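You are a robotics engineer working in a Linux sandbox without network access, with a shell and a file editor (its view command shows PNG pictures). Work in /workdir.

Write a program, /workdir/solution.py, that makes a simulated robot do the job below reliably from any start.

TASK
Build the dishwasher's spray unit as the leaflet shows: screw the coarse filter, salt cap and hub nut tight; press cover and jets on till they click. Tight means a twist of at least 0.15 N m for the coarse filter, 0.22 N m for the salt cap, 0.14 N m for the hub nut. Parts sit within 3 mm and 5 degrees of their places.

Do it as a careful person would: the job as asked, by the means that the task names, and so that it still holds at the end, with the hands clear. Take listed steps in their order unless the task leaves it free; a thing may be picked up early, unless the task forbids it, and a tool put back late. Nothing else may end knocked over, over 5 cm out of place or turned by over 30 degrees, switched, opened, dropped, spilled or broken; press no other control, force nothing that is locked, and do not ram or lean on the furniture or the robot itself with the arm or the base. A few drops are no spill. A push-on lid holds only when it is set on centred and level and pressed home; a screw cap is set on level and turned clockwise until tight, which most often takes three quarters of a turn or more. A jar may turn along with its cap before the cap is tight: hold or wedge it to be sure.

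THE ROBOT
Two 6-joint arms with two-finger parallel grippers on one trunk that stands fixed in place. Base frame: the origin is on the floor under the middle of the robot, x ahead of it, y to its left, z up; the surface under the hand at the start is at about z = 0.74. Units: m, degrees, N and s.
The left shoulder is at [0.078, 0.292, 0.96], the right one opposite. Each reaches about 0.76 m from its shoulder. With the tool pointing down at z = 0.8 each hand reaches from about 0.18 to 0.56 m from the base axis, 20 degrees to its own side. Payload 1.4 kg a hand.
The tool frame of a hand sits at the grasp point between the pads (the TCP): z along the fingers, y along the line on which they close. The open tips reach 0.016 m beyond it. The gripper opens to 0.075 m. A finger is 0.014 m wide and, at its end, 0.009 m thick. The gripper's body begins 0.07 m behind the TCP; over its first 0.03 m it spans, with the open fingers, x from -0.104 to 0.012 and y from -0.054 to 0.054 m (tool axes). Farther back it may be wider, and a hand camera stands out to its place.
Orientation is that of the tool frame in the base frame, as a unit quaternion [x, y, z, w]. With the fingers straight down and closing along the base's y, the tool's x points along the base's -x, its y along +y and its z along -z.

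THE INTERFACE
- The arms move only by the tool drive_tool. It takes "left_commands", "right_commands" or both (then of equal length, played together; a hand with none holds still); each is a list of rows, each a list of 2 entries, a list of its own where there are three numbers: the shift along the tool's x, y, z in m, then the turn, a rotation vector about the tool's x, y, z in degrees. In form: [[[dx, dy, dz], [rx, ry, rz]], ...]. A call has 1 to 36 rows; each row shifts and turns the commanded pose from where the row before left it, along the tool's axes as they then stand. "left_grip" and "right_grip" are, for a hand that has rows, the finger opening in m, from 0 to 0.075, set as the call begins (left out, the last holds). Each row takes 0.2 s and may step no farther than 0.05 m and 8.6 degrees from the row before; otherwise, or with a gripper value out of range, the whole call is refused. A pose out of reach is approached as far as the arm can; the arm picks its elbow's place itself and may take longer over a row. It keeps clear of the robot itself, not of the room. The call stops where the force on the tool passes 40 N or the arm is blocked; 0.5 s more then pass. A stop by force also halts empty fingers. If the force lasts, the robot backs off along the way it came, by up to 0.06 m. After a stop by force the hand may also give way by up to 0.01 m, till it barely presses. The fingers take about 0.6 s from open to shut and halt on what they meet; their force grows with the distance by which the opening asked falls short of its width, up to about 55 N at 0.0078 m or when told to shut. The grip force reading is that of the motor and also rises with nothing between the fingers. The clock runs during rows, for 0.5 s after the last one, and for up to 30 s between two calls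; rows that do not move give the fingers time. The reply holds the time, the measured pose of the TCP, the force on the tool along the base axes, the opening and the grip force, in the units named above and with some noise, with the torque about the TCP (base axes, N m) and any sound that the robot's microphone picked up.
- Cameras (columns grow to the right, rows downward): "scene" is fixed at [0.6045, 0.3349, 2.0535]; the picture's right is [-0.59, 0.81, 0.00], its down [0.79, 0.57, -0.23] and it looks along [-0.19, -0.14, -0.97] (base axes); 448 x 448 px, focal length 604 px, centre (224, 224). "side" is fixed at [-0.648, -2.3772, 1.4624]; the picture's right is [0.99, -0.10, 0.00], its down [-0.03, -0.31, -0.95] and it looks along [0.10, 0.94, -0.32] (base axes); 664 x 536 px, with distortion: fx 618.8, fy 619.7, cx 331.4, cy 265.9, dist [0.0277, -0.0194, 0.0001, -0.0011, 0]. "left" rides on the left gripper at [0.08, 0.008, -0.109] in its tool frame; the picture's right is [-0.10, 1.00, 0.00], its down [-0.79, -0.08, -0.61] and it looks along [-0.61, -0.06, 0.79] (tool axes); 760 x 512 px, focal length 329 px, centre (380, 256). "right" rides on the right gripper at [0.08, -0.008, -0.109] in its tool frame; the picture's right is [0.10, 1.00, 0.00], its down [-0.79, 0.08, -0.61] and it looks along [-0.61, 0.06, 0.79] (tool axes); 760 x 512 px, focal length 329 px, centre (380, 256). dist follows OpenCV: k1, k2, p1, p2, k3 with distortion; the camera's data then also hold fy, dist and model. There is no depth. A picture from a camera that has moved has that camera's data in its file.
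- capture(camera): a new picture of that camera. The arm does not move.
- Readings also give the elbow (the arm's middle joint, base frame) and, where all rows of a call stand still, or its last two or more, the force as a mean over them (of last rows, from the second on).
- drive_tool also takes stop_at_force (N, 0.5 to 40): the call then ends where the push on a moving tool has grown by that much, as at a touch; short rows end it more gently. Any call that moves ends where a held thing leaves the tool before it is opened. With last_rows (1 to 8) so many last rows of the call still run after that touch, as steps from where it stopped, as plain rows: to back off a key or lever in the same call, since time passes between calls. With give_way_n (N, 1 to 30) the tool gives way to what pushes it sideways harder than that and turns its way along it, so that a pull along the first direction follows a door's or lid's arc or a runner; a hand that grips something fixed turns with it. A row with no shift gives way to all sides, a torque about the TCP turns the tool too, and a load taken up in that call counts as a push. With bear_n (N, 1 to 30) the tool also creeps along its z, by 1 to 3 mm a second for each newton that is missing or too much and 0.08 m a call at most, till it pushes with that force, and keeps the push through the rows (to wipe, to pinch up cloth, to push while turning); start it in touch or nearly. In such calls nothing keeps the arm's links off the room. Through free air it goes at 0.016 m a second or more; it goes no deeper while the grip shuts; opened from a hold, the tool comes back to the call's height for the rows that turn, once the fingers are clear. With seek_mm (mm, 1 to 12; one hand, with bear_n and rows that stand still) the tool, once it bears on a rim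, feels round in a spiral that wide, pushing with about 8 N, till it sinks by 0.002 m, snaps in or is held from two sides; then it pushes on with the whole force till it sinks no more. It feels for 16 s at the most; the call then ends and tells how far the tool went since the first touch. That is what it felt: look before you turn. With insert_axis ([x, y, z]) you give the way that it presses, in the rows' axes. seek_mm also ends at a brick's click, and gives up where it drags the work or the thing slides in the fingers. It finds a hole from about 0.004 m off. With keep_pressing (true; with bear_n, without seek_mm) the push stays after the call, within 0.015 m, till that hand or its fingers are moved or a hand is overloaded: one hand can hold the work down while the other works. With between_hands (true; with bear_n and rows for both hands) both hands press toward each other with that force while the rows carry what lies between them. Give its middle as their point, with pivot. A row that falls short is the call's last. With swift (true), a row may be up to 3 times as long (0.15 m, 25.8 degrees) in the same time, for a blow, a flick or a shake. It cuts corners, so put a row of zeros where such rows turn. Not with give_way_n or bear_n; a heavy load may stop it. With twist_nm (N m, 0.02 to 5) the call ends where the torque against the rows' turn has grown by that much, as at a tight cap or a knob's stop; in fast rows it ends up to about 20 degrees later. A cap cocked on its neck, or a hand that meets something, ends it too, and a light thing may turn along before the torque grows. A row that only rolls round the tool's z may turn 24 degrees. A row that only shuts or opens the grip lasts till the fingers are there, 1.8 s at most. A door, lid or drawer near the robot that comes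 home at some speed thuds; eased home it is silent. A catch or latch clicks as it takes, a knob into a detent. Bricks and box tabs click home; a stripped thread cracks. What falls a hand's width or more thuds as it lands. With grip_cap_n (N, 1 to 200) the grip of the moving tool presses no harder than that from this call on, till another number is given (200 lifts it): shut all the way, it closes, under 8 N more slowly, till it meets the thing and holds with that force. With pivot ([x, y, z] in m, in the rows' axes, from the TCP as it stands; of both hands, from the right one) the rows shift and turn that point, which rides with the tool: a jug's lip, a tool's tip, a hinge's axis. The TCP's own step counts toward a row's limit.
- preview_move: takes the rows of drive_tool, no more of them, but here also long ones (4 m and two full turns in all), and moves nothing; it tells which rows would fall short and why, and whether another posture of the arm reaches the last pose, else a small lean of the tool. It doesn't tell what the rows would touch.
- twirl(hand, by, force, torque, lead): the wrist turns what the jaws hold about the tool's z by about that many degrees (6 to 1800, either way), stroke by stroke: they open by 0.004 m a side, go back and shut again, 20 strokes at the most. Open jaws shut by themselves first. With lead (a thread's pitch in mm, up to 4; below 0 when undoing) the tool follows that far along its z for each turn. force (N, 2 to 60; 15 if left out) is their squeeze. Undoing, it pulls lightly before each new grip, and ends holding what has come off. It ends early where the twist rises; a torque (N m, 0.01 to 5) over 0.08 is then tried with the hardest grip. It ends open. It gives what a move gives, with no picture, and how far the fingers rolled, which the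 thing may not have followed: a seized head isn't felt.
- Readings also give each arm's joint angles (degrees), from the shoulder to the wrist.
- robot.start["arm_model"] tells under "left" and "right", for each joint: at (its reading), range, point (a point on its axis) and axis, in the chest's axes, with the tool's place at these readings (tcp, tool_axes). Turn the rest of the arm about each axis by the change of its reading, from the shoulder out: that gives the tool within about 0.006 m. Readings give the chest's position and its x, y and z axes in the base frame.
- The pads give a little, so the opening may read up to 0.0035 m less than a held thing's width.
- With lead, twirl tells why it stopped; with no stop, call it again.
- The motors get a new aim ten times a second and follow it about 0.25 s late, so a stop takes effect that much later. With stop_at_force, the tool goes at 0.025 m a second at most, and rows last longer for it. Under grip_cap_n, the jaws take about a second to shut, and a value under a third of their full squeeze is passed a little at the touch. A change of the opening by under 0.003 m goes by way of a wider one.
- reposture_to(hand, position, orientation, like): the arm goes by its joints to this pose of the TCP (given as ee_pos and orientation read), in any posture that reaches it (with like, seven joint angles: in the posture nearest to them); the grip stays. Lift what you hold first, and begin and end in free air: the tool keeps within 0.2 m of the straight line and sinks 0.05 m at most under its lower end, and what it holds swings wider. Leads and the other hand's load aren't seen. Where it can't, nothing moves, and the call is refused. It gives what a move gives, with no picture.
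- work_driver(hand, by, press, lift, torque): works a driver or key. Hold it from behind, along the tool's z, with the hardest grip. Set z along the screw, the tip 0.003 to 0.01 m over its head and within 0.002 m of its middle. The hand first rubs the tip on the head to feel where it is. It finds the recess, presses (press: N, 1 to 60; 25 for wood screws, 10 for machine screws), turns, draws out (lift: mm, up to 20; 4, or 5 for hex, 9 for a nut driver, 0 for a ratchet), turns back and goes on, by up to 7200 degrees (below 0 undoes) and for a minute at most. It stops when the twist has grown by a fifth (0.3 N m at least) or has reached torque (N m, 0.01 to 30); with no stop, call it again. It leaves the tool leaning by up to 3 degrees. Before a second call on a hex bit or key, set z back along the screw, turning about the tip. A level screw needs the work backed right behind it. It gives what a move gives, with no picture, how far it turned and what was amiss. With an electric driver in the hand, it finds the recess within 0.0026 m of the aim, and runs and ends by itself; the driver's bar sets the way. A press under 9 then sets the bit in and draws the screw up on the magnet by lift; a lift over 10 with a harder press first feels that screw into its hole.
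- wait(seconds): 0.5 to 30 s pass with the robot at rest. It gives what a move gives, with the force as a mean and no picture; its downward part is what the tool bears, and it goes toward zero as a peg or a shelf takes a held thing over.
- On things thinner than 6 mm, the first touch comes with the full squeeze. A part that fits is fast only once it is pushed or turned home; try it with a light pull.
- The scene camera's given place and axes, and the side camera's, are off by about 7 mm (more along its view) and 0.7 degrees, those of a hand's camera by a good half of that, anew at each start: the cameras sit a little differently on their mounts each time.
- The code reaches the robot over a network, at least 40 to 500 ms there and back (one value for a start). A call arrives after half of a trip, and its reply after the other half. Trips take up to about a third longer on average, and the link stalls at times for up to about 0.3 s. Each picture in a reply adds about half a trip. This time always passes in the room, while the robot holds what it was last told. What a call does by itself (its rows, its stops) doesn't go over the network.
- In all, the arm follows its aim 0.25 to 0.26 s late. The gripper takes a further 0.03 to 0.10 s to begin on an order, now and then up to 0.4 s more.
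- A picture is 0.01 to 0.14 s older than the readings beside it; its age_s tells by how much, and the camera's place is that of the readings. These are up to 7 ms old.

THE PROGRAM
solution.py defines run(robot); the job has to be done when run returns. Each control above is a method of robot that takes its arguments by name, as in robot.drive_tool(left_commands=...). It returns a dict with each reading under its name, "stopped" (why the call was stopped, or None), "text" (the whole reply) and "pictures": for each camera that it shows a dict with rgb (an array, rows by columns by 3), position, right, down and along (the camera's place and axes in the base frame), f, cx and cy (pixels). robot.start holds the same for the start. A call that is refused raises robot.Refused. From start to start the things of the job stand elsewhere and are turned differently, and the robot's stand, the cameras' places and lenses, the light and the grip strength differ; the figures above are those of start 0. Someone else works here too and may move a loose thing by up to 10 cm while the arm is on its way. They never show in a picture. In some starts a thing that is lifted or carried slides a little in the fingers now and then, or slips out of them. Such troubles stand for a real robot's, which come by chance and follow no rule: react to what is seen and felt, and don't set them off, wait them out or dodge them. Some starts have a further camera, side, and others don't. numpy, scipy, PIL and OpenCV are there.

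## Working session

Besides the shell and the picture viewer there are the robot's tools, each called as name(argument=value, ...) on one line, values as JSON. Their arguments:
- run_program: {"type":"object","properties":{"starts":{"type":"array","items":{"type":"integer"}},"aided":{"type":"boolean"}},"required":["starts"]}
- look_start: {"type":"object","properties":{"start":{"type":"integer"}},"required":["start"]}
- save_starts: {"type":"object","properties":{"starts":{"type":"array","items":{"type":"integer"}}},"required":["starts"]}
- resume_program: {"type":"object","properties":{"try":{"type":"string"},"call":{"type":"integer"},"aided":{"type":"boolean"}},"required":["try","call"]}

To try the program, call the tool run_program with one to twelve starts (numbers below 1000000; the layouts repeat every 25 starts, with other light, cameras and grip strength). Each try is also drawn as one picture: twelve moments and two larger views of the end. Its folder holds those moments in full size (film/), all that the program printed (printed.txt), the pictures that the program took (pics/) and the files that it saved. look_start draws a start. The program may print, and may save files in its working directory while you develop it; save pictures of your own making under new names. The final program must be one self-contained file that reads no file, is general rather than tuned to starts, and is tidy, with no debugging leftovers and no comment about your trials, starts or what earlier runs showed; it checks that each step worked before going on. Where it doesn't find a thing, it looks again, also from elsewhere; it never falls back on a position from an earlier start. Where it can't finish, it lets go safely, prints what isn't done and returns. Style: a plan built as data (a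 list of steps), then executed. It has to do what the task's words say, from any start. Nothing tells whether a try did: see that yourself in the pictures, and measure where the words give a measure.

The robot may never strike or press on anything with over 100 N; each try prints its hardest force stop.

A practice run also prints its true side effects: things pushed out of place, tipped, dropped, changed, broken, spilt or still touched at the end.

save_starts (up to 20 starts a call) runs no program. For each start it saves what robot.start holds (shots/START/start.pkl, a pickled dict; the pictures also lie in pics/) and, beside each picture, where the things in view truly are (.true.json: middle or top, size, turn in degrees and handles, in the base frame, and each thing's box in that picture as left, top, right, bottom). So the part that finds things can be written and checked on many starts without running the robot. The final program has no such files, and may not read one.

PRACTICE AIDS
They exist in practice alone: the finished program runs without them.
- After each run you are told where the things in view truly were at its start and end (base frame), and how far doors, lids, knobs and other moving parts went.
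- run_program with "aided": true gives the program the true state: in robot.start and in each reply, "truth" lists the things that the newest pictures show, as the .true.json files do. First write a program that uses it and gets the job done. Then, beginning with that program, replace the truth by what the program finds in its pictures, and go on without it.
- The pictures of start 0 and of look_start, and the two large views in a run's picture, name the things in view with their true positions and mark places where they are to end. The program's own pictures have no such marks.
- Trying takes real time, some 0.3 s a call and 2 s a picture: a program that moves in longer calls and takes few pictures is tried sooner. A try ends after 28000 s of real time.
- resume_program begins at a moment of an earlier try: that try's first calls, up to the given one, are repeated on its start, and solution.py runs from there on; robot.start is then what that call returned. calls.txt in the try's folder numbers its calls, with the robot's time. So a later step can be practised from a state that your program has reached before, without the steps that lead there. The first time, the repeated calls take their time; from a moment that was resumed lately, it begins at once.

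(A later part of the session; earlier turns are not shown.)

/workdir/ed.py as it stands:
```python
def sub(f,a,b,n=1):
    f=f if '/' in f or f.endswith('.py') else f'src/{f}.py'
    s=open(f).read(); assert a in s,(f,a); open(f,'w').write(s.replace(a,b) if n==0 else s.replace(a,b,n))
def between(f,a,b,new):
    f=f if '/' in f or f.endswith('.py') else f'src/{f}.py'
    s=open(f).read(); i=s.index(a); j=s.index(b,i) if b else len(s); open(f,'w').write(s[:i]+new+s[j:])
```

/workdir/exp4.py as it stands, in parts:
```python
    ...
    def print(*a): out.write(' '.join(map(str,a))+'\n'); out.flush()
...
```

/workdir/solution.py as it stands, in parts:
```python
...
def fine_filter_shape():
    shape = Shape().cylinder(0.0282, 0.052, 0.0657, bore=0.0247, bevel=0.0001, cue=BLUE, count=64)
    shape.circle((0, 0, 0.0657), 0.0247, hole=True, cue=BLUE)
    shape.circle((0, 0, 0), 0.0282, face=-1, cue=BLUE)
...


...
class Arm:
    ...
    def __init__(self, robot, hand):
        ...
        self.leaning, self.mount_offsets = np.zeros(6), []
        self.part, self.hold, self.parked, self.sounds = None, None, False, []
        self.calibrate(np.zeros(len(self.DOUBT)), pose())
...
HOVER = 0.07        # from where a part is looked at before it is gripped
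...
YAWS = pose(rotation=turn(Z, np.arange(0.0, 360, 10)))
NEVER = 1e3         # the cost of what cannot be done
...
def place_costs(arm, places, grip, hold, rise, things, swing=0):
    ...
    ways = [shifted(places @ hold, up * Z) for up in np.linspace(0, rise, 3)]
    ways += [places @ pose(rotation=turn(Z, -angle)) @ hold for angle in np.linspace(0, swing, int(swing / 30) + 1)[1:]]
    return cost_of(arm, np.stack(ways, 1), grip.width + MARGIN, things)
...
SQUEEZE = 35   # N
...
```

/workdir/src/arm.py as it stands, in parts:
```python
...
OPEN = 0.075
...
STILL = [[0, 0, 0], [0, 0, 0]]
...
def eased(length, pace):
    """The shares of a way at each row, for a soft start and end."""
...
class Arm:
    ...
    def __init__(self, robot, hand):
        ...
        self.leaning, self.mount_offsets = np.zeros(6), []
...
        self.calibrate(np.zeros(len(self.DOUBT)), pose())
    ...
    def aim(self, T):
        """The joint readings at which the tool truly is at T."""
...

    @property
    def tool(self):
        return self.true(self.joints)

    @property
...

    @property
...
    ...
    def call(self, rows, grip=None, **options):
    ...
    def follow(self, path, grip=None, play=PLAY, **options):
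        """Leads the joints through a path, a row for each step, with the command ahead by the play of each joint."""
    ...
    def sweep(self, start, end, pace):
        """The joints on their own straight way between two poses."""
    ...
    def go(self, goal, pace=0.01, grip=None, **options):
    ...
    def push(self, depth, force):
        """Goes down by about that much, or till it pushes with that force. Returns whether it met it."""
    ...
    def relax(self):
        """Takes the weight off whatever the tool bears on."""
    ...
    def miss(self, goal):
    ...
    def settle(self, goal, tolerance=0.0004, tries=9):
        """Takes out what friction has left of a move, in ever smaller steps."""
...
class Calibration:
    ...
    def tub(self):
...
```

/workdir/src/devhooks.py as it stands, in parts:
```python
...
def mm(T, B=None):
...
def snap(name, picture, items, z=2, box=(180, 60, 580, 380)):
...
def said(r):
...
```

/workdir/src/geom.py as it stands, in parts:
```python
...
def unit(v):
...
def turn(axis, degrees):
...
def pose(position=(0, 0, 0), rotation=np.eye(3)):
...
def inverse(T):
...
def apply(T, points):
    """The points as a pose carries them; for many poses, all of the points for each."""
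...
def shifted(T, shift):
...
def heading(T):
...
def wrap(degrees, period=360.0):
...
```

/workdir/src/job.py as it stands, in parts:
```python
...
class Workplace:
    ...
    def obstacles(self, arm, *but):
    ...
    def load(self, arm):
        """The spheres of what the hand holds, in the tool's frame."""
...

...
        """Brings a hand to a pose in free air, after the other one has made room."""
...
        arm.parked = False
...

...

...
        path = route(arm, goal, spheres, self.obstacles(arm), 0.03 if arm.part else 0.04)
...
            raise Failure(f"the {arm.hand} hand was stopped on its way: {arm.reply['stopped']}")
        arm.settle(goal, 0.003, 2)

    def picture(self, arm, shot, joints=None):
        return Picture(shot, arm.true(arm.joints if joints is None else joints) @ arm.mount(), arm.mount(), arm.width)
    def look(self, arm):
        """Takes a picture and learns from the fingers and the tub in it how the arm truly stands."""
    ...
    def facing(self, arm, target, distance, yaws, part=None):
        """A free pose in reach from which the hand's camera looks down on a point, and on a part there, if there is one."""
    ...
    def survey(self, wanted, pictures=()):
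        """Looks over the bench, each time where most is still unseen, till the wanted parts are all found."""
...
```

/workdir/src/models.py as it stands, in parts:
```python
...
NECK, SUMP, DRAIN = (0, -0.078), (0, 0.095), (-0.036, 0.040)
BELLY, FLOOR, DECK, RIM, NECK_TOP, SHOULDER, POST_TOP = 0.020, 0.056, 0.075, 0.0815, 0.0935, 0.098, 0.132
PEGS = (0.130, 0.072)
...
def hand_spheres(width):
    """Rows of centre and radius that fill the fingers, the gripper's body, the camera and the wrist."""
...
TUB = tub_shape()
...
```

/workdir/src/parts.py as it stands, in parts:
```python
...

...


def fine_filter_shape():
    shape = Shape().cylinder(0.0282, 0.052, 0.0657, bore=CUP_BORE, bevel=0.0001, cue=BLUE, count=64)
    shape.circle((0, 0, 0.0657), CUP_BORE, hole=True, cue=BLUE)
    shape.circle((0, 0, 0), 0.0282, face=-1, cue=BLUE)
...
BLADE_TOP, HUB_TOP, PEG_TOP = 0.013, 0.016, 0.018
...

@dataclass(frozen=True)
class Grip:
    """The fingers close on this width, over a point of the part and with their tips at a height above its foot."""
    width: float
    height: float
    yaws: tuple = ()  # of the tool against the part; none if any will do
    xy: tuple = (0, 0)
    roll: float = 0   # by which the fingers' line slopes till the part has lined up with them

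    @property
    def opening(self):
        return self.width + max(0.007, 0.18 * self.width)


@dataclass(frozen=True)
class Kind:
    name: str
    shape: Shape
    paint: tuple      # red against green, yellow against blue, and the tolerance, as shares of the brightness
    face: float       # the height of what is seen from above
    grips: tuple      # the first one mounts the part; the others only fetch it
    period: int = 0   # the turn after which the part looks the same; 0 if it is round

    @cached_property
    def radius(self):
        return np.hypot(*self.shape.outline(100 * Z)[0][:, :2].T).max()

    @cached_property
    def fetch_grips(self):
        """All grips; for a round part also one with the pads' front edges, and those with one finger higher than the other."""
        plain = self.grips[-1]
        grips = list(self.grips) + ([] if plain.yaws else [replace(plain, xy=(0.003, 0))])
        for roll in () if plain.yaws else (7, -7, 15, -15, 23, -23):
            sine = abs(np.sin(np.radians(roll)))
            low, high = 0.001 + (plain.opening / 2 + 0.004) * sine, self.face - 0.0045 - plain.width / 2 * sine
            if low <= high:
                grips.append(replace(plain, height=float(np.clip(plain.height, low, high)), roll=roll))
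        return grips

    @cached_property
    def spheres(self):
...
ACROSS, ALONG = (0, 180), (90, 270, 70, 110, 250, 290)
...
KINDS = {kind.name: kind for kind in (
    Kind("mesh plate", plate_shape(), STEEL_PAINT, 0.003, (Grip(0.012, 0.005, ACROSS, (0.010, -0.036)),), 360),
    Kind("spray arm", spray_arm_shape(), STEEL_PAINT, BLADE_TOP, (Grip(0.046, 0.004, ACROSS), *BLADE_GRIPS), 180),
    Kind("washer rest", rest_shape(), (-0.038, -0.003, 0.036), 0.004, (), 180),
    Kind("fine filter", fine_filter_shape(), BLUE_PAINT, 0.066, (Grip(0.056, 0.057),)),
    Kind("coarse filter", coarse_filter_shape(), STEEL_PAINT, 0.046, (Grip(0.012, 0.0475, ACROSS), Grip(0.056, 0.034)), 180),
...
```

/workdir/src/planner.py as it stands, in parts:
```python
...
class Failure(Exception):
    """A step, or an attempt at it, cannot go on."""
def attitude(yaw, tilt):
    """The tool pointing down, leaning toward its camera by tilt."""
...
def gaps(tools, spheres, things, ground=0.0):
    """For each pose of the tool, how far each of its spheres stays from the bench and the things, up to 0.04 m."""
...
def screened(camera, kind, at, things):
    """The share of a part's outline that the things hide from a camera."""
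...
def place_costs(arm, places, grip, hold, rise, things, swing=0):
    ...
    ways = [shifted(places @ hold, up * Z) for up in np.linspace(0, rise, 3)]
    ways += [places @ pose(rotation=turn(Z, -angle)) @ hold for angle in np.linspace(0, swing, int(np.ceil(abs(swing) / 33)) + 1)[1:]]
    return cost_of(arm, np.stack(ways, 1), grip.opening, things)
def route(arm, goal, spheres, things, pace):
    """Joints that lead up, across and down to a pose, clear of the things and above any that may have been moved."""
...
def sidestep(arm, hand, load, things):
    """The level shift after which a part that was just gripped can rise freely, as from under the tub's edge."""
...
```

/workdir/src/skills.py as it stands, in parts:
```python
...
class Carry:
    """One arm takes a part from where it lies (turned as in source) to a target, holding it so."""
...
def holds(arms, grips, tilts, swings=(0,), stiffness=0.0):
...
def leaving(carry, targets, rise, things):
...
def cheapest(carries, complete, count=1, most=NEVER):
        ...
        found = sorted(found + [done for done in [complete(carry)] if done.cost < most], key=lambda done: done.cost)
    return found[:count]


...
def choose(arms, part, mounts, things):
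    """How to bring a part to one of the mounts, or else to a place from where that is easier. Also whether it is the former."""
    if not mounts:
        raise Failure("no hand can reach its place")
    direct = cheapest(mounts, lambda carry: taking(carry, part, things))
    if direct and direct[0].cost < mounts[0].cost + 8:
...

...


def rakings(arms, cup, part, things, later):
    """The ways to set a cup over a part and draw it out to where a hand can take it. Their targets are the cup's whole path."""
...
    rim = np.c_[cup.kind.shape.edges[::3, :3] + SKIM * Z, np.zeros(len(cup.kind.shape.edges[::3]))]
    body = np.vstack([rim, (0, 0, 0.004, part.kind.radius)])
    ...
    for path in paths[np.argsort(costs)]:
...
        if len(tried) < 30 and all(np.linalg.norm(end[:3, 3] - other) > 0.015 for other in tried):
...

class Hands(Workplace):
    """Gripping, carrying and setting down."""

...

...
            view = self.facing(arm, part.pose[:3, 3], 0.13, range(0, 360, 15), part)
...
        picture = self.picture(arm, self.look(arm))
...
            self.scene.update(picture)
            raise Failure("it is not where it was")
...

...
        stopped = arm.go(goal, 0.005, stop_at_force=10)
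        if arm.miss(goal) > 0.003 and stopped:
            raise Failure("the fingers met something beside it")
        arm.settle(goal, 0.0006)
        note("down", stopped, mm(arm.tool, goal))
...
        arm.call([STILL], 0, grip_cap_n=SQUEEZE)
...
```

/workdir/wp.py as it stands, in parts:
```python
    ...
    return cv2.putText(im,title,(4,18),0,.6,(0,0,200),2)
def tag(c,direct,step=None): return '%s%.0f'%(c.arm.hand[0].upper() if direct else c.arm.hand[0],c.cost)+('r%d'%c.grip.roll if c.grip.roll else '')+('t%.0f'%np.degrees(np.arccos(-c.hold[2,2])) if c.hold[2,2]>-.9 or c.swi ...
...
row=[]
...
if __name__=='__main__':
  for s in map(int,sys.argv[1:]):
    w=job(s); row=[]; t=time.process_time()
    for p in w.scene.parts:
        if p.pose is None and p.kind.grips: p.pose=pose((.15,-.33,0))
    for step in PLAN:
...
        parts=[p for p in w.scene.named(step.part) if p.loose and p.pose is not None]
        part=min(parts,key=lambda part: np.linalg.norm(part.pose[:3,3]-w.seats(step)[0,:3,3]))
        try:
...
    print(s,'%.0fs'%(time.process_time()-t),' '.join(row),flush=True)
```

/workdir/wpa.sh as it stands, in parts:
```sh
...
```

```bash
cd /workdir; python3 - <<'EOF'
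from ed import *
# ---- planner bits
sub('planner',"np.linspace(0, swing, int(swing / 30) + 1)[1:]","np.linspace(0, swing, int(np.ceil(abs(swing) / 33)) + 1)[1:]")
sub('parts',"PEG_GRIPS = tuple(Grip(0.0077, BLADE_TOP + 0.0005, ALONG, (end * peg, 0)) for peg in PEGS for end in (1, -1))",
 "BLADE_GRIPS = tuple(grip for end in (1, -1) for grip in (Grip(0.0077, BLADE_TOP + 0.0005, ALONG, (end * PEGS[1], 0)), Grip(0.0275, 0.003, ACROSS, (end * 0.13, 0))))")
sub('parts',"*PEG_GRIPS","*BLADE_GRIPS"); sub('wp.py','PEG_GRIPS','BLADE_GRIPS')
sub('skills',"                    return found, end\n    return [], None","                    return found\n    return []")
sub('skills',"    play = cup.kind.shape.tubes[0][2] - part.kind.radius\n","    play = CUP_BORE - part.kind.radius\n")
sub('skills',"        end = pose(path[2] - play * unit(path[2] - path[1]))","        end = trailing(path, part)")
sub('skills',"def rakings(",'''def trailing(path, part):
    """Where a part stands after a cup has drawn it along these points."""
    return pose((path[-1] - (CUP_BORE - part.kind.radius) * unit(path[-1] - path[-2])) * (1, 1, 0))


def rakings(''')
sub('parts',"def fine_filter_shape():",'''CUP, CUP_BORE = "fine filter", 0.0247   # it is open at both ends


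def fine_filter_shape():''')
sub('parts',"bore=0.0247","bore=CUP_BORE"); sub('parts',"0.0657), 0.0247,","0.0657), CUP_BORE,")
sub('arm','''    @property
    def held(self):''','''    @property
    def twist(self):
        """The torque against a clockwise turn, with the joints' friction in it."""
        return self.reply[self.hand + "_moment"][2]

    @property
    def gripping(self):
        return abs(self.width - self.grip.width + 0.0015) < 0.004

    @property
    def held(self):''')
sub('arm',"self.part, self.hold, self.parked, self.sounds = None, None, False, []","self.part, self.grip, self.hold, self.parked, self.sounds = None, None, None, False, []")
between('job','    def travel(','    def picture(','''    def travel(self, arm, goal, width=OPEN):
        """Brings a hand to a pose in free air, after the other one has made room."""
        self.park(self.arms[arm.side > 0])
        arm.parked = False
        self.fly(arm, goal, width)

    def park(self, arm):
        if not arm.parked:
            self.fly(arm, inverse(self.calibration.tub) @ pose((0.24, arm.side * 0.365, 1.03), attitude(arm.side * 20, 0)), OPEN)
            arm.parked = True

    def fly(self, arm, goal, width):
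        spheres = np.vstack([hand_spheres(arm.width if arm.part else width), self.load(arm)])
        path = route(arm, goal, spheres, self.obstacles(arm), 0.03 if arm.part else 0.04)
        if arm.follow(path, None if arm.part else width):
            raise Failure(f"the {arm.hand} hand was stopped on its way: {arm.reply['stopped']}")
        arm.settle(goal, 0.003, 2)

''')
between('skills','class Hands(',None,'''class Hands(Workplace):
    """Gripping, carrying and setting down."""

    def hover(self, part, carry):
        """Brings the hand to just before a part, as wide open as there is room for."""
        tool = part.pose @ carry.bite @ pose(-HOVER * Z)
        roomy = gaps(tool[None], hand_spheres(OPEN), self.scene.things()).min() > 0.008
        self.travel(carry.arm, tool, OPEN if roomy else carry.grip.opening)

    def locate(self, part, carry):
        """Looks at a loose part and its neighbours from near by, and leaves the hand before it."""
        arm, view, before = carry.arm, None, part.pose
        if screened(part.pose @ carry.bite @ pose(-HOVER * Z) @ arm.mount(), part.kind, part.pose, self.scene.things(part)) > 0.25:
            view = self.facing(arm, part.pose[:3, 3], 0.13, range(0, 360, 15), part)
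        self.hover(part, carry) if view is None else self.travel(arm, view)
        picture = self.picture(arm, self.look(arm))
        part.pose = self.scene.recognise(picture, part, before)[0]
        if part.pose is None or np.linalg.norm(part.pose[:3, 3] - before[:3, 3]) > 0.008:
            self.scene.update(picture)
            raise Failure("it is not where it was")
        note("located", part.kind.name, mm(part.pose, before))
        snap("at", picture, [(part.kind.shape, part.pose)], 1, (130, 30, 630, 380))
        if view is not None:
            self.hover(part, carry)

    def close_on(self, part, carry):
        """Goes down along the fingers and grips a part."""
        arm, grip, goal = carry.arm, carry.grip, part.pose @ carry.bite
        for back, tolerance in (0.05, 0.0015), ((part.kind.face - grip.height + 0.006) / -goal[2, 2], 0.001):
            arm.go(goal @ pose(-back * Z), 0.012, grip.opening, stop_at_force=15 if back < 0.05 else 30)
            arm.settle(goal @ pose(-back * Z), tolerance, 4)
        stopped = arm.go(goal, 0.005, stop_at_force=10)
        if arm.miss(goal) > 0.003 and stopped:
            raise Failure("the fingers met something beside it")
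        arm.settle(goal, 0.0006)
        note("down", stopped, mm(arm.tool, goal))
        arm.grip = grip
        arm.call([STILL], 0, grip_cap_n=SQUEEZE)
        note("shut", arm.width, arm.reply[arm.hand + "_gripper_force"], mm(arm.tool, goal))
        if not arm.gripping:
            arm.call([STILL], grip.opening)
            raise Failure("the fingers did not close on it")
        off = apply(inverse(arm.tool), apply(part.pose, (*grip.xy, grip.height)))[1]
        arm.part, arm.hold = part, carry.hold @ inverse(goal) @ arm.tool @ pose(off * Y)

    def pick(self, part, carry):
        arm, part.pose = carry.arm, carry.source
        note("=====", part.kind.name, "%.1f" % carry.cost, arm.hand, carry.grip, "tilt %.0f" % np.degrees(np.arccos(-carry.hold[2, 2])), carry.swing, mm(carry.source), np.round(carry.target[..., :3, 3] * 1000))
        self.locate(part, carry)
        self.close_on(part, carry)
        part.pose, part.loose = None, False
        shift = sidestep(arm, hand_spheres(arm.width), self.load(arm), self.scene.things())
        if shift.any():
            arm.go(shifted(arm.tool, shift + 0.003 * Z), 0.006, stop_at_force=12)
        arm.go(shifted(arm.tool, 0.03 * Z), 0.008)
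        note("lifted", arm.width, shift, said(arm.reply))
        self.check_grip(arm)

    def check_grip(self, arm):
        if not arm.gripping:
            raise Failure("it slipped from the fingers")

    def check_hold(self, arm):
        """Looks where the part sits in the fingers, also if it has slid. Returns the picture."""
        self.check_grip(arm)
        kind, picture = arm.part.kind, self.picture(arm, self.look(arm))
        near, far = (picture.fit(kind.shape, arm.held, reframed(spread(shift, turns), arm.tool[:3, :3]), reach=reach) for shift, turns, reach in (
            ((2, 0.6, 0.8), (0.5, 1, 1 * bool(kind.period)), 10), ((4, 1, 4), (1.5, 5, 3 * bool(kind.period)), 22)))
        fit = far if far.count > 1.15 * near.count + 2 else near
        note("in hand %.2f %d / %.2f %d" % (near.share, near.count, far.share, far.count), *(mm(inverse(arm.tool) @ f.pose, inverse(arm.hold)) for f in (near, far)))
        if fit.good(0.55):
            arm.hold = inverse(fit.pose) @ arm.tool
        snap("held", picture, [(kind.shape, arm.held)], 1, (130, 30, 630, 380))
        return picture

    def release(self, arm):
        """Opens the fingers and draws them back."""
        arm.relax()
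        arm.call([STILL], arm.grip.opening)
        arm.part = None
        arm.go(arm.tool @ pose(-0.02 * Z), 0.008)
        arm.go(shifted(arm.tool, 0.03 * Z), 0.015)

    def lay_aside(self, arm, target):
        part = arm.part
        self.travel(arm, shifted(target, 0.03 * Z) @ arm.hold)
        self.check_hold(arm)
        arm.go(shifted(target, 0.008 * Z) @ arm.hold, stop_at_force=12)
        arm.push(arm.held[2, 3], 6)
        note("aside", said(arm.reply), mm(arm.held, target))
        self.check_grip(arm)
        part.pose, part.loose = pose(arm.held[:3, 3] * (1, 1, 0), turn(Z, heading(arm.held))), True
        self.release(arm)

    def fetch(self, part, uses):
        """Takes a part in hand for one of the carries that uses() lists, by way of other places on the bench if need be."""
        for _ in range(4):
            carry, direct = choose(self.arms, part, uses(), self.scene.things(part))
            self.pick(part, carry)
            if direct:
                return carry
            self.lay_aside(carry.arm, carry.target)
        raise Failure("no hand can bring it to its place")

    def rake(self, cup, part, uses):
        """Sets the cup over a part that the fingers cannot get at, draws it out and puts the cup back."""
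        carry = self.fetch(cup, uses)
        arm, path = carry.arm, carry.target[:, :3, 3]
        self.travel(arm, shifted(carry.target[0], 0.11 * Z) @ arm.hold)
        self.check_hold(arm)
        points = [path[0] + 0.06 * Z, path[0] + 0.015 * Z, *np.linspace(path[0], path[1], int(np.linalg.norm(path[1] - path[0]) / 0.03) + 2), path[2]]
        for point in points:
            goal = pose(point, carry.target[0, :3, :3]) @ arm.hold
            stopped = arm.go(goal, 0.005, stop_at_force=10)
            note("rake", stopped, np.round(point * 1000), mm(arm.tool, goal), arm.force)
            self.check_grip(arm)
            if stopped and arm.miss(goal) > 0.003:
                raise Failure("the cup is held up")
            arm.settle(goal, 0.0008, 4)
        part.pose = trailing(path, part)
        arm.go(shifted(arm.tool, -0.004 * unit(path[2] - path[1])))
        arm.go(shifted(arm.tool, 0.03 * Z), 0.006)
        self.lay_aside(arm, shifted(carry.source, -carry.source[2, 3] * Z))
''')
sub('skills','''    direct = cheapest(mounts, lambda''','''    if not mounts:
        raise Failure("no hand can reach its place")
    direct = cheapest(mounts, lambda''')
between('mount','@dataclass(frozen=True)\nclass Step',None,'''@dataclass(frozen=True)
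class Step:
    """A part goes on a base, at a point of it. The heights are those of the part's foot in the base's frame."""
    action: str          # lay, press or screw a part; or make_room, or align
    part: str = ""
    xy: tuple = (0, 0)
    clear: float = 0.0   # above this nothing is in its way
    entry: float = 0.0   # here it meets the close fit
    seat: float = 0.0    # here it is home
    slack: float = 0.0   # it is surely in the fit when it is no higher than this over its seat
    yaws: tuple = ()
    torque: float = 0.0
    pitch: float = 0.0
    base: str = "tub"

    def __str__(self):
        return f"{self.action.replace('_', ' ')} {self.part or self.base}"


PLAN = [
    Step("lay", "drain valve", DRAIN, FLOOR, FLOOR, 0.041, 0.006),
    Step("press", "pump cover", DRAIN, 0.063, 0.063, 0.055, 0.006),
    Step("lay", "mesh plate", (0, 0.050), POST_TOP, SHOULDER, DECK, 0.0035, yaws=(-90,)),
    Step("make_room", base="on the bench"),
    Step("lay", "fine filter", SUMP, 0.079, 0.079, 0.020, 0.012),
    Step("screw", "coarse filter", SUMP, 0.086, 0.086, 0.0455, 0.007, torque=0.15, pitch=0.004),
    Step("lay", "salt seal", NECK, NECK_TOP, NECK_TOP, DECK, 0.008),
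    Step("screw", "salt cap", NECK, NECK_TOP, NECK_TOP, 0.080, 0.011, torque=0.22, pitch=0.003),
    Step("lay", "bearing washer", (0, 0), POST_TOP, POST_TOP, SHOULDER, 0.010),
    Step("lay", "spray arm", (0, 0), POST_TOP, POST_TOP, 0.104, 0.008, yaws=(90, -90)),
    Step("screw", "hub nut", (0, 0), POST_TOP, POST_TOP, 0.120, 0.013, torque=0.14, pitch=0.002),
    Step("align", base="spray arm"),
    *(Step("press", jet, (end * peg, 0), PEG_TOP, PEG_TOP, BLADE_TOP, 0.003, base="spray arm")
      for jet, peg in zip(("orange jet", "white jet"), PEGS) for end in (1, -1)),
    Step("align", base="spray arm")]
MOUNTS = [step for step in PLAN if step.part]


# ---------------------------------------------------------------- mounting

class Job(Hands):
    """Carries out the steps of the plan."""

    def __init__(self, robot):
        super().__init__(robot)
        self.placed = {}   # the part that sits in each step's fit

    def base(self, step):
        """The shape and pose of what a step's part goes on."""
        if step.base == "tub":
            return TUB, pose()
        earlier = next(other for other in MOUNTS if other.part == step.base)
        return KINDS[step.base].shape, self.placed[earlier].pose if earlier in self.placed else self.seats(earlier)[0]

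    def seats(self, step):
        turns = pose(rotation=turn(Z, np.array(step.yaws, float))) if step.yaws else YAWS
        return self.base(step)[1] @ pose((*step.xy, step.seat)) @ turns

    def around(self, step, part):
        """The things that will stand around a part when its step has come."""
        earlier = [other for other in MOUNTS[:MOUNTS.index(step)] if other.part != step.part and other not in self.placed]
        gone = [other for before in earlier for other in self.scene.named(before.part)]
        return self.scene.things(part, *gone) + [(KINDS[other.part].shape, self.seats(other)[0]) for other in earlier]

    def mounts(self, step, part, seats=None):
        """The ways in which a hand can hold a part to mount it, the best first."""
        seats, things, grip = shifted(self.seats(step) if seats is None else seats, 0.003 * Z), self.around(step, part), part.kind.grips[0]
        swings = (0,) if not step.pitch else (195,) if grip.yaws else (195, 150, 110, 70)
        carries = holds(self.arms, [grip], (0, 10) if step.pitch else (0, 10, -10, 20, 34, 43), swings, 1 / 55)
        return cheapest(carries, lambda carry: leaving(carry, seats, step.clear - step.seat + 0.012, things), 20)

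    def make_room(self, _):
        """Moves each part now that would be hard to take by the time of its step."""
        cup = self.scene.named(CUP)[0]
        self.survey([part for part in self.scene.parts if part.loose])
        for step in {step.part: step for step in MOUNTS if step not in self.placed}.values():
            for part in (part for part in self.scene.named(step.part) if part.pose is not None):
                later = self.around(step, part)
                then = min([carry.cost for carry in fetches_of(self.arms, part, later, 1)] + [NEVER])
                fetches = fetches_of(self.arms, part, self.scene.things(part)) if then > 12 else []
                now = fetches[0].cost if fetches else then

                def uses():
                    return rakings(self.arms, cup, part, self.scene.things(part), self.around(step, part))
                if now > 22 and part.kind.radius < 0.02 and cup.pose is not None and uses():
                    self.rake(cup, part, uses)
                elif now < then - 4:
                    fetch = relay(part, fetches, self.mounts(step, part), self.scene.things(part), later)
                    if fetch.arm:
                        self.pick(part, fetch)
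                        self.lay_aside(fetch.arm, fetch.target)

    def refit(self, picture, step, others):
        """The pose of a step's base as this picture shows it, or None. Keeps track of the spray arm, which spins freely."""
        shape, at = self.base(step)
        doubt, others = spread(1, (0.3, 0.3, 0.2 if shape is TUB else 2)), [thing for thing in others if thing[0] is not shape]
        fit = picture.fit(shape, at, doubt, others, reach=4)
        if shape is not TUB and not fit.good(0.75, 40):
            starts = at @ pose(rotation=turn(Z, np.arange(-90, 90, 1.5)))
            start = max(starts, key=lambda at: picture.sweep(shape, at, 3, others)[0] * min(len(picture.edges(shape, at, others)[0]), 80))
            fit = picture.fit(shape, start, doubt, others, reach=4)
        note("base %.2f %d" % (fit.share, fit.count), mm(fit.pose, at))
        if not fit.good(0.7, 40):
            return at if shape is TUB else None
        if shape is not TUB:
            self.scene.named(step.base)[0].pose = pose(at[:3, 3], turn(Z, heading(fit.pose)))
        return fit.pose

    def present(self, arm, step, target):
        """Brings the held part to just over its fit, by what the camera shows of both. Returns its seat."""
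        seat = inverse(self.base(step)[1]) @ shifted(target, -0.003 * Z)
        for _ in range(3):
            over = shifted(self.base(step)[1] @ seat, (step.clear - step.seat + 0.012) * Z)
            self.travel(arm, over @ arm.hold)
            picture = self.check_hold(arm)
            base = self.refit(picture, step, self.scene.things() + [(arm.part.kind.shape, arm.held)])
            if base is not None and np.linalg.norm((base @ seat - arm.held)[:2, 3]) < 0.012:
                break
        else:
            raise Failure("its place is not to be seen")
        snap("over", picture, [(arm.part.kind.shape, arm.held), (self.base(step)[0], base)], 1, (130, 30, 630, 380))
        seat = base @ seat
        for height, tolerance in (step.clear, 0.002), (step.entry, 0.0004):
            goal = shifted(seat, (height - step.seat + 0.0025) * Z) @ arm.hold
            arm.go(goal, 0.005, stop_at_force=8) if arm.miss(goal) > 0.002 else None
            arm.settle(goal, tolerance)
        note("presented", mm(arm.held, seat))
        return seat

    def lower(self, arm, step, seat):
        """Lowers the held part into its fit, and feels for the opening wherever it stays short."""
        def gap():
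            return arm.held[2, 3] - seat[2, 3]
        sought = 0
        for force in 8, 12, 12, 12, 12, 12:
            before = gap()
            arm.push(max(before, 0), force)
            note("lowered", force, said(arm.reply), mm(arm.held, seat), arm.force)
            self.check_grip(arm)
            if gap() < (0.002 if step.action == "lay" else step.slack) or before - gap() < 0.001 and gap() < step.slack:
                return
            if before - gap() < 0.001:
                if sought == 2:
                    break
                sought += 1
                arm.call([STILL] * 3, bear_n=10, seek_mm=2 + 2 * sought, insert_axis=(-arm.tool[2, :3]).tolist())
                note("sought", said(arm.reply), mm(arm.held, seat), arm.force)
                arm.relax()
        if gap() > step.slack:
            raise Failure("it does not go into its fit")

    def press(self, arm):
        """Presses the held part on till it clicks or, failing that, withstands a light pull."""
        for force in 15, 20, 25, 30:
            if not clicked(arm.sounds):
                arm.push(0.004, force)
                note("pressed", force, said(arm.reply), arm.force)
        if not clicked(arm.sounds):
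            height = arm.tool[2, 3]
            arm.go(shifted(arm.tool, 0.01 * Z), 0.003, stop_at_force=5)
            if arm.tool[2, 3] > height + 0.004 or not arm.gripping:
                raise Failure("it does not click")

    def stroke(self, arm, degrees, pace, bear=0.0, **options):
        """Turns the held part clockwise, with the command that much lower. Returns how far, and whether it was stopped."""
        before, angles = heading(arm.tool), np.linspace(0, degrees, int(abs(degrees) / pace) + 2)[1:]
        tools = pose(arm.held[:3, 3], turn(Z, -angles)) @ pose(-arm.held[:3, 3]) @ arm.tool
        stopped = arm.follow(arm.aim(shifted(tools, -np.minimum(0.002 * np.arange(1, len(angles) + 1), bear)[:, None] * Z)), **options)
        self.check_grip(arm)
        return (before - heading(arm.tool) + 20) % 360 - 20, bool(stopped)

    def regrip(self, arm, degrees, foot):
        """Lets go of a part on its thread and takes it again with the hand turned back."""
        arm.relax()
        held, lift = pose(foot, turn(Z, heading(arm.held))), 0.016 * bool(arm.part.kind.period) * Z
        arm.call([STILL], arm.grip.opening)
        ways = shifted(held, lift) @ pose(rotation=turn(Z, degrees * eased(degrees, 8)[:, 0])) @ arm.hold
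        arm.go(shifted(held, lift) @ arm.hold, 0.008)
        arm.follow(arm.aim(ways))
        if lift.any():
            arm.settle(ways[-1], 0.001, 4)
            arm.go(shifted(ways[-1], -lift), 0.005, stop_at_force=8)
        arm.settle(shifted(ways[-1], -lift), 0.001, 4)
        arm.call([STILL], 0)
        self.check_grip(arm)

    def screw(self, arm, step, seat, swing):
        """Runs the held part down its thread in long strokes, and goes on in small steps till the twist is well over the one asked."""
        period, rise = arm.part.kind.period, np.clip(arm.held[2, 3] - seat[2, 3], 0, step.slack)
        done, total, snug, twists = 0.0, 0.0, False, []
        arm.call([STILL], 0, grip_cap_n=200)
        for _ in range(150):
            if done > swing - 12:
                self.regrip(arm, period or done, seat[:3, 3] + max(0.001, rise - step.pitch * total / 360) * Z)
                done -= period or done
                note("regripped", arm.width, mm(arm.held, seat))
            if snug:
                went = self.stroke(arm, 2, 1.1)[0]
                twists.append(arm.twist)
                snug = len(twists) < 4 or max(twists[-2:]) > 0.13
            else:
                went, snug = self.stroke(arm, swing - done, 6, 0.005, twist_nm=0.12)
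                snug, twists = snug or arm.twist > 0.2, []
            done, total = done + went, total + went
            note("turned %.0f" % total, snug, mm(arm.held, seat)[:3], arm.force, arm.reply[arm.hand + "_moment"], arm.sounds)
            if len(twists) > 1 and min(twists[-2:]) > step.torque + 0.17:
                return
            if total > 360 * (step.slack / step.pitch + 1):
                break
        raise Failure("it does not get tight")

    def sighted(self, picture, step, part):
        """Where a picture shows a part that was put in its fit, or None."""
        seat = inverse(self.base(step)[1]) @ part.pose
        base = self.refit(picture, step, self.scene.things())
        if base is None:
            return None
        part.pose = self.base(step)[1] @ seat
        doubt = spread((2, 2, 4 if step.pitch else 2), (1, 1, 3 * bool(part.kind.period)))
        fit = picture.fit(part.kind.shape, base @ seat, doubt, self.scene.things(part), reach=12 if step.pitch else 6)
        note("mounted %.2f %d" % (fit.share, fit.count), mm(fit.pose, base @ seat))
        snap("done", picture, [(part.kind.shape, fit.pose), (self.base(step)[0], base)], 1, (130, 30, 630, 380))
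        return self.base(step)[1] @ inverse(base) @ fit.pose if fit.good(0.45) else None

    def inspect(self, arm, step, part):
        """Where a part sits in its fit. If it shows neither from here nor from two other sides, it is taken for lost."""
        for yaws in None, range(0, 360, 15), range(-60, 61, 15):
            view = yaws and self.facing(arm, part.pose[:3, 3], 0.1 if yaws.start else 0.13, yaws, part)
            if view is not None:
                self.travel(arm, view)
            found = self.sighted(self.picture(arm, self.look(arm)), step, part)
            if found is not None:
                return found
        part.pose, part.loose = None, True
        del self.placed[step]
        raise Failure("it has not stayed in its place")

    def insert(self, step):
        """Fetches a part for a step and lowers it into its fit. Returns the carry and the part's seat."""
        parts = [part for part in self.scene.named(step.part) if part.loose]
        self.survey(parts)
        parts = [part for part in parts if part.pose is not None]
        if not parts:
            raise Failure("it is nowhere to be seen")
        part = min(parts, key=lambda part: np.linalg.norm(part.pose[:3, 3] - self.seats(step)[0, :3, 3]))
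        carry = self.fetch(part, lambda: self.mounts(step, part))
        seat = self.present(carry.arm, step, carry.target)
        carry.arm.sounds.clear()
        self.lower(carry.arm, step, seat)
        if step.action == "press":
            self.press(carry.arm)
        self.placed[step], part.pose = part, pose(apply(self.base(step)[1], (*step.xy, step.seat)), turn(Z, heading(seat)))
        return carry, seat

    def retake(self, step, part):
        """Grips a part again that sits on its thread. Returns the carry and the part's seat."""
        seat = part.pose
        found = self.inspect(min(self.arms, key=lambda arm: arm.parked), step, part)
        carries = self.mounts(step, part, pose(seat[None, :3, 3], found[:3, :3]) if part.kind.period else None)
        if not carries:
            raise Failure("no hand can take it again")
        part.pose = pose((*seat[:2, 3], found[2, 3]), carries[0].target[:3, :3])
        try:
            self.hover(part, carries[0])
            self.close_on(part, carries[0])
        finally:
            part.pose = seat
        return carries[0], seat

    def mount(self, step):
        if step not in self.placed or step.pitch:
            carry, seat = self.retake(step, self.placed[step]) if step in self.placed else self.insert(step)
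            try:
                if step.pitch:
                    self.screw(carry.arm, step, seat, carry.swing)
            finally:
                if step.pitch:
                    self.placed[step].pose[:3, :3] = turn(Z, heading(carry.arm.held))
                self.release(carry.arm)
        part = self.placed[step]
        found = self.inspect(min(self.arms, key=lambda arm: arm.parked), step, part)
        if found[2, 3] > part.pose[2, 3] + 0.004:
            raise Failure("it does not sit home")

    def align(self, step):
        """Turns the spray arm on its post till it lies along the tub."""
        part = self.scene.named(step.base)[0]
        for _ in range(6):
            before, things = heading(part.pose), self.scene.things(part)
            carries = cheapest(holds(self.arms, part.kind.grips[:1], (0, 10, 20), (wrap(before - 90, 180),)), lambda carry: leaving(carry, part.pose[None], 0.05, things))
            if not carries:
                break
            arm = carries[0].arm
            self.hover(part, carries[0])
            if self.refit(self.picture(arm, self.look(arm)), step, self.scene.things()) is None:
                continue
            error = wrap(heading(part.pose) - 90, 180)
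            note("align", error)
            if abs(error) < 1.5:
                return
            if abs(wrap(heading(part.pose) - before)) < 10:
                self.close_on(part, carries[0])
                self.stroke(arm, error, 3)
                arm.settle(pose(part.pose[:3, 3], turn(Z, heading(part.pose) - error)) @ arm.hold, 0.0005, 4)
                part.pose = pose(part.pose[:3, 3], turn(Z, heading(arm.held)))
                self.release(arm)
        raise Failure("it does not lie along the tub")

    def recover(self, arm):
        """Frees a hand after a mishap."""
        arm.relax()
        part = arm.part
        if part in self.placed.values():
            self.release(arm)
        elif part and arm.gripping:
            arm.go(shifted(arm.tool, 0.06 * Z), 0.008, stop_at_force=15)
            carry, things = Carry(0, arm, arm.grip, arm.hold), self.scene.things()
            spot = relay(part, [carry], [carry], things, things).target
            if spot is not None:
                self.lay_aside(arm, spot)
        elif part:
            part.pose, part.loose, arm.part = None, True, None
        if arm.tool[2, 3] < 0.15:
            arm.go(arm.tool @ pose(-0.04 * Z), 0.01, stop_at_force=15)

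    def do(self, step):
        """Carries out a step, and tries again after a mishap. Returns what went wrong last, or None once it is done."""
        trouble = None
        for _ in range(6):
            try:
                for arm in self.arms if trouble else ():
                    self.recover(arm)
                self.mount(step) if step.part else getattr(self, step.action)(step)
                return None
            except Failure as failure:
                trouble = failure
                note("FAILURE", failure)
        return trouble


def clicked(sounds):
    """Whether the last thing heard of a catch was that it took."""
    return [sound for sound in sounds if sound in ("snap", "click", "pop")][-1:] in (["snap"], ["click"])
''')
between('wp.py',"def mv(",None,'''def pk(w,part,c): row.append('>'+part.kind.name.split()[0]+':'+tag(c,False)); c.arm.part=part
def la(w,arm,target): arm.part.pose=target; arm.part=None
def rk(w,cup,part,uses):
    c=w.fetch(cup,uses); c.arm.part=None; row.append('RAKE %s %s '%(np.round(part.pose[:2,3]*1000),np.round(c.target[:,:2,3]*1000).tolist())); part.pose=trailing(c.target[:,:3,3],part)
row=[]
Job.pick=pk; Job.lay_aside=la; Job.rake=rk; Job.survey=lambda *a:None
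if __name__=='__main__':
  for s in map(int,sys.argv[1:]):
    w=job(s); row=[]; t=time.process_time()
    for p in w.scene.parts:
        if p.pose is None and p.kind.grips: p.pose=pose((.15,-.33,0))
    for step in PLAN:
        if step.action=='make_room': row.append('['); w.make_room(step); row.append(']')
        if not step.part: continue
        parts=[p for p in w.scene.named(step.part) if p.loose and p.pose is not None]
        part=min(parts,key=lambda part: np.linalg.norm(part.pose[:3,3]-w.seats(step)[0,:3,3]))
        try:
            c=w.fetch(part,lambda:w.mounts(step,part)); row.pop()
            if len(tag(c,True))>2: row.append(step.part.split()[0]+':'+tag(c,True))
        except Failure as f: row.append('FAIL '+step.part+str(np.round(part.pose[:2,3]*1000)))
        part.pose,part.loose,w.placed[step]=w.seats(step)[0],False,part
    print(s,'%.0fs'%(time.process_time()-t),' '.join(row),flush=True)
''')
EOF
bash wpa.sh
```

```text
0 23s mesh:L10 [ ] >coarse:l9t28 >salt:r10 salt:L4s150 FAIL orange jet[-93.  42.] orange:R10
1 14s [ ] >coarse:l8 salt:R8t10 >white:r8
2 16s [ ] >coarse:r6a >salt:r9 salt:L4s150
3 32s pump:R14 [ ] fine:R36t43 >coarse:l17r-7 salt:R7t10 bearing:R23t34 >spray:l16t34P >hub:l10 >orange:l13
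4 44s >mesh:l14 mesh:L10 [ >fine:r8 >fine:l3 RAKE [-97.  55.] [[-112.0, 55.0], [-112.0, 190.0], [-69.0, 215.0]]  >fine:l4 RAKE [-106.  -15.] [[-112.0, -4.0], [-112.0, 146.0], [-87.0, 189.0]]  ] coarse:L6t10 salt:R5t10 >white:l11 >white:r11
5 13s [ >orange:r25 ] >fine:r13 coarse:L7t10 salt:R5t10 >hub:r8
6 20s mesh:L10 [ >fine:l7 RAKE [-101.   55.] [[-112.0, 61.0], [-112.0, 196.0], [-69.0, 221.0]]  ] >coarse:r9 salt:R5t10
7 14s drain:R11 pump:L12 [ ] >fine:r16t43 coarse:L6t10 salt:R7t10 >hub:r9 >orange:r8 >white:r14 >white:r13t34
8 19s >pump:r8 [ >white:l12 ] >fine:l10t34 >coarse:r9 salt:L5t10 >bearing:r11 >spray:l16P >hub:r11t28
9 19s [ ] >coarse:r12t34 >salt:r11t28 salt:L4s150 >bearing:r12 >spray:l14t28P orange:L10
10 21s >pump:r14 mesh:L10 [ >fine:l7 RAKE [-127.   39.] [[-112.0, 39.0], [-112.0, 204.0], [-68.0, 229.0]]  ] >coarse:r9 salt:R5t10 hub:R6t10
11 22s drain:R11 [ ] >fine:l11t34 >coarse:r13t28 >salt:r14t28 salt:L4s150 >spray:l12P >orange:r10 >white:r10
12 28s drain:R11 >pump:r16t34 mesh:L10 [ ] >coarse:r10t28 >salt:r11t28 salt:L5s150 >spray:l14P >hub:r8 >orange:l12t34 >white:r8
13 18s mesh:L10 [ >white:l12 ] >salt:r7 salt:L4s150 >hub:r7
14 18s pump:L12 [ ] >coarse:l13t39 >salt:r14t34 salt:L4s150 >hub:r9 >orange:r12
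15 21s >pump:l15t34 [ ] fine:L12 >coarse:r11a salt:R8s70 >hub:r9 >orange:r10 >white:r8
16 30s >drain:r18t39 >pump:r47r7t39 pump:L24t34 [ >salt:l12 ] fine:L37t43 coarse:L6t10 salt:L5t10 >bearing:r12 >spray:l15t34P >hub:r8
17 29s mesh:L10 [ ] >fine:l11t34 coarse:L7t10 salt:L4s150 >bearing:r12 >spray:l13P >hub:r7 orange:L11
18 15s mesh:L10 [ >orange:l12 ] >coarse:r7 salt:R5t10 hub:R6t10
19 17s >drain:r8 [ ] >coarse:l11t39 >salt:r12 salt:L4s150 >spray:l16t28P
20 25s pump:R10 mesh:L10 [ >fine:l9t34 RAKE [ 91. -32.] [[104.0, -24.0], [117.0, -17.0], [130.0, 5.0]]  ] >fine:l10t28 coarse:L7t10 >salt:r12t34 salt:L5s150 >spray:l14P >hub:r8
21 9s [ ] >salt:r11t28 salt:L4s150
22 21s >pump:r12 FAIL mesh plate[ 29. 279.] [ ] >coarse:r11a coarse:R6t10 salt:R5t10 >spray:r23t28P
23 22s mesh:L10 [ ] >fine:r14t34 >coarse:r14t34 salt:R5t10 >spray:l14P hub:R8t10 >orange:l15a >orange:r10t28 >white:r15
24 17s [ ] >salt:l8 salt:L4s150 >hub:r11 >orange:r6
```

```bash
cd /workdir; ls; wc -l src/*.py; cat mk.sh; cat src/ORDER 2>/dev/null
```

```text
__pycache__
an1.py
an10.py
an11.py
an12.py
an13.py
an14.py
an15.py
an16.py
an17.py
an18.py
an19.py
an2.py
an20.py
an21.py
an22.py
an23.py
an24.py
an25.py
an26.py
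an27.py
an3.py
an4.py
an5.py
an6.py
an7.py
an8.py
an9.py
ba0.py
ba1.py
base.py
cal0.py
dev.py
ed.py
exp1.py
exp10.py
exp11.py
exp12.py
exp2.py
exp3.py
exp4.py
exp5.py
exp6.py
exp7.py
exp8.py
exp9.py
grip0.py
grip1.py
hgt.py
kin.py
mk.sh
mont.py
nt.sh
old
ov.py
pics
refine.py
runs
shape_old.py
shots
solution.py
src
start0
stat1.py
stat2.py
stiff0.py
t_arm.py
t_tub.py
tmp
truth.py
wp.py
wpa.sh
   272 src/arm.py
    51 src/devhooks.py
    81 src/geom.py
   125 src/job.py
    72 src/models.py
   347 src/mount.py
   146 src/parts.py
   136 src/planner.py
   104 src/shape.py
   272 src/skills.py
   255 src/vision.py
    76 src/world.py
  1937 total
#!/bin/bash
# mk.sh tail.py : development build
cd /workdir; (for m in $(cat src/ORDER) devhooks; do cat src/$m.py; done; cat "$@") > solution.py; python3 -m py_compile solution.py
geom shape models parts vision arm world planner job skills mount
```

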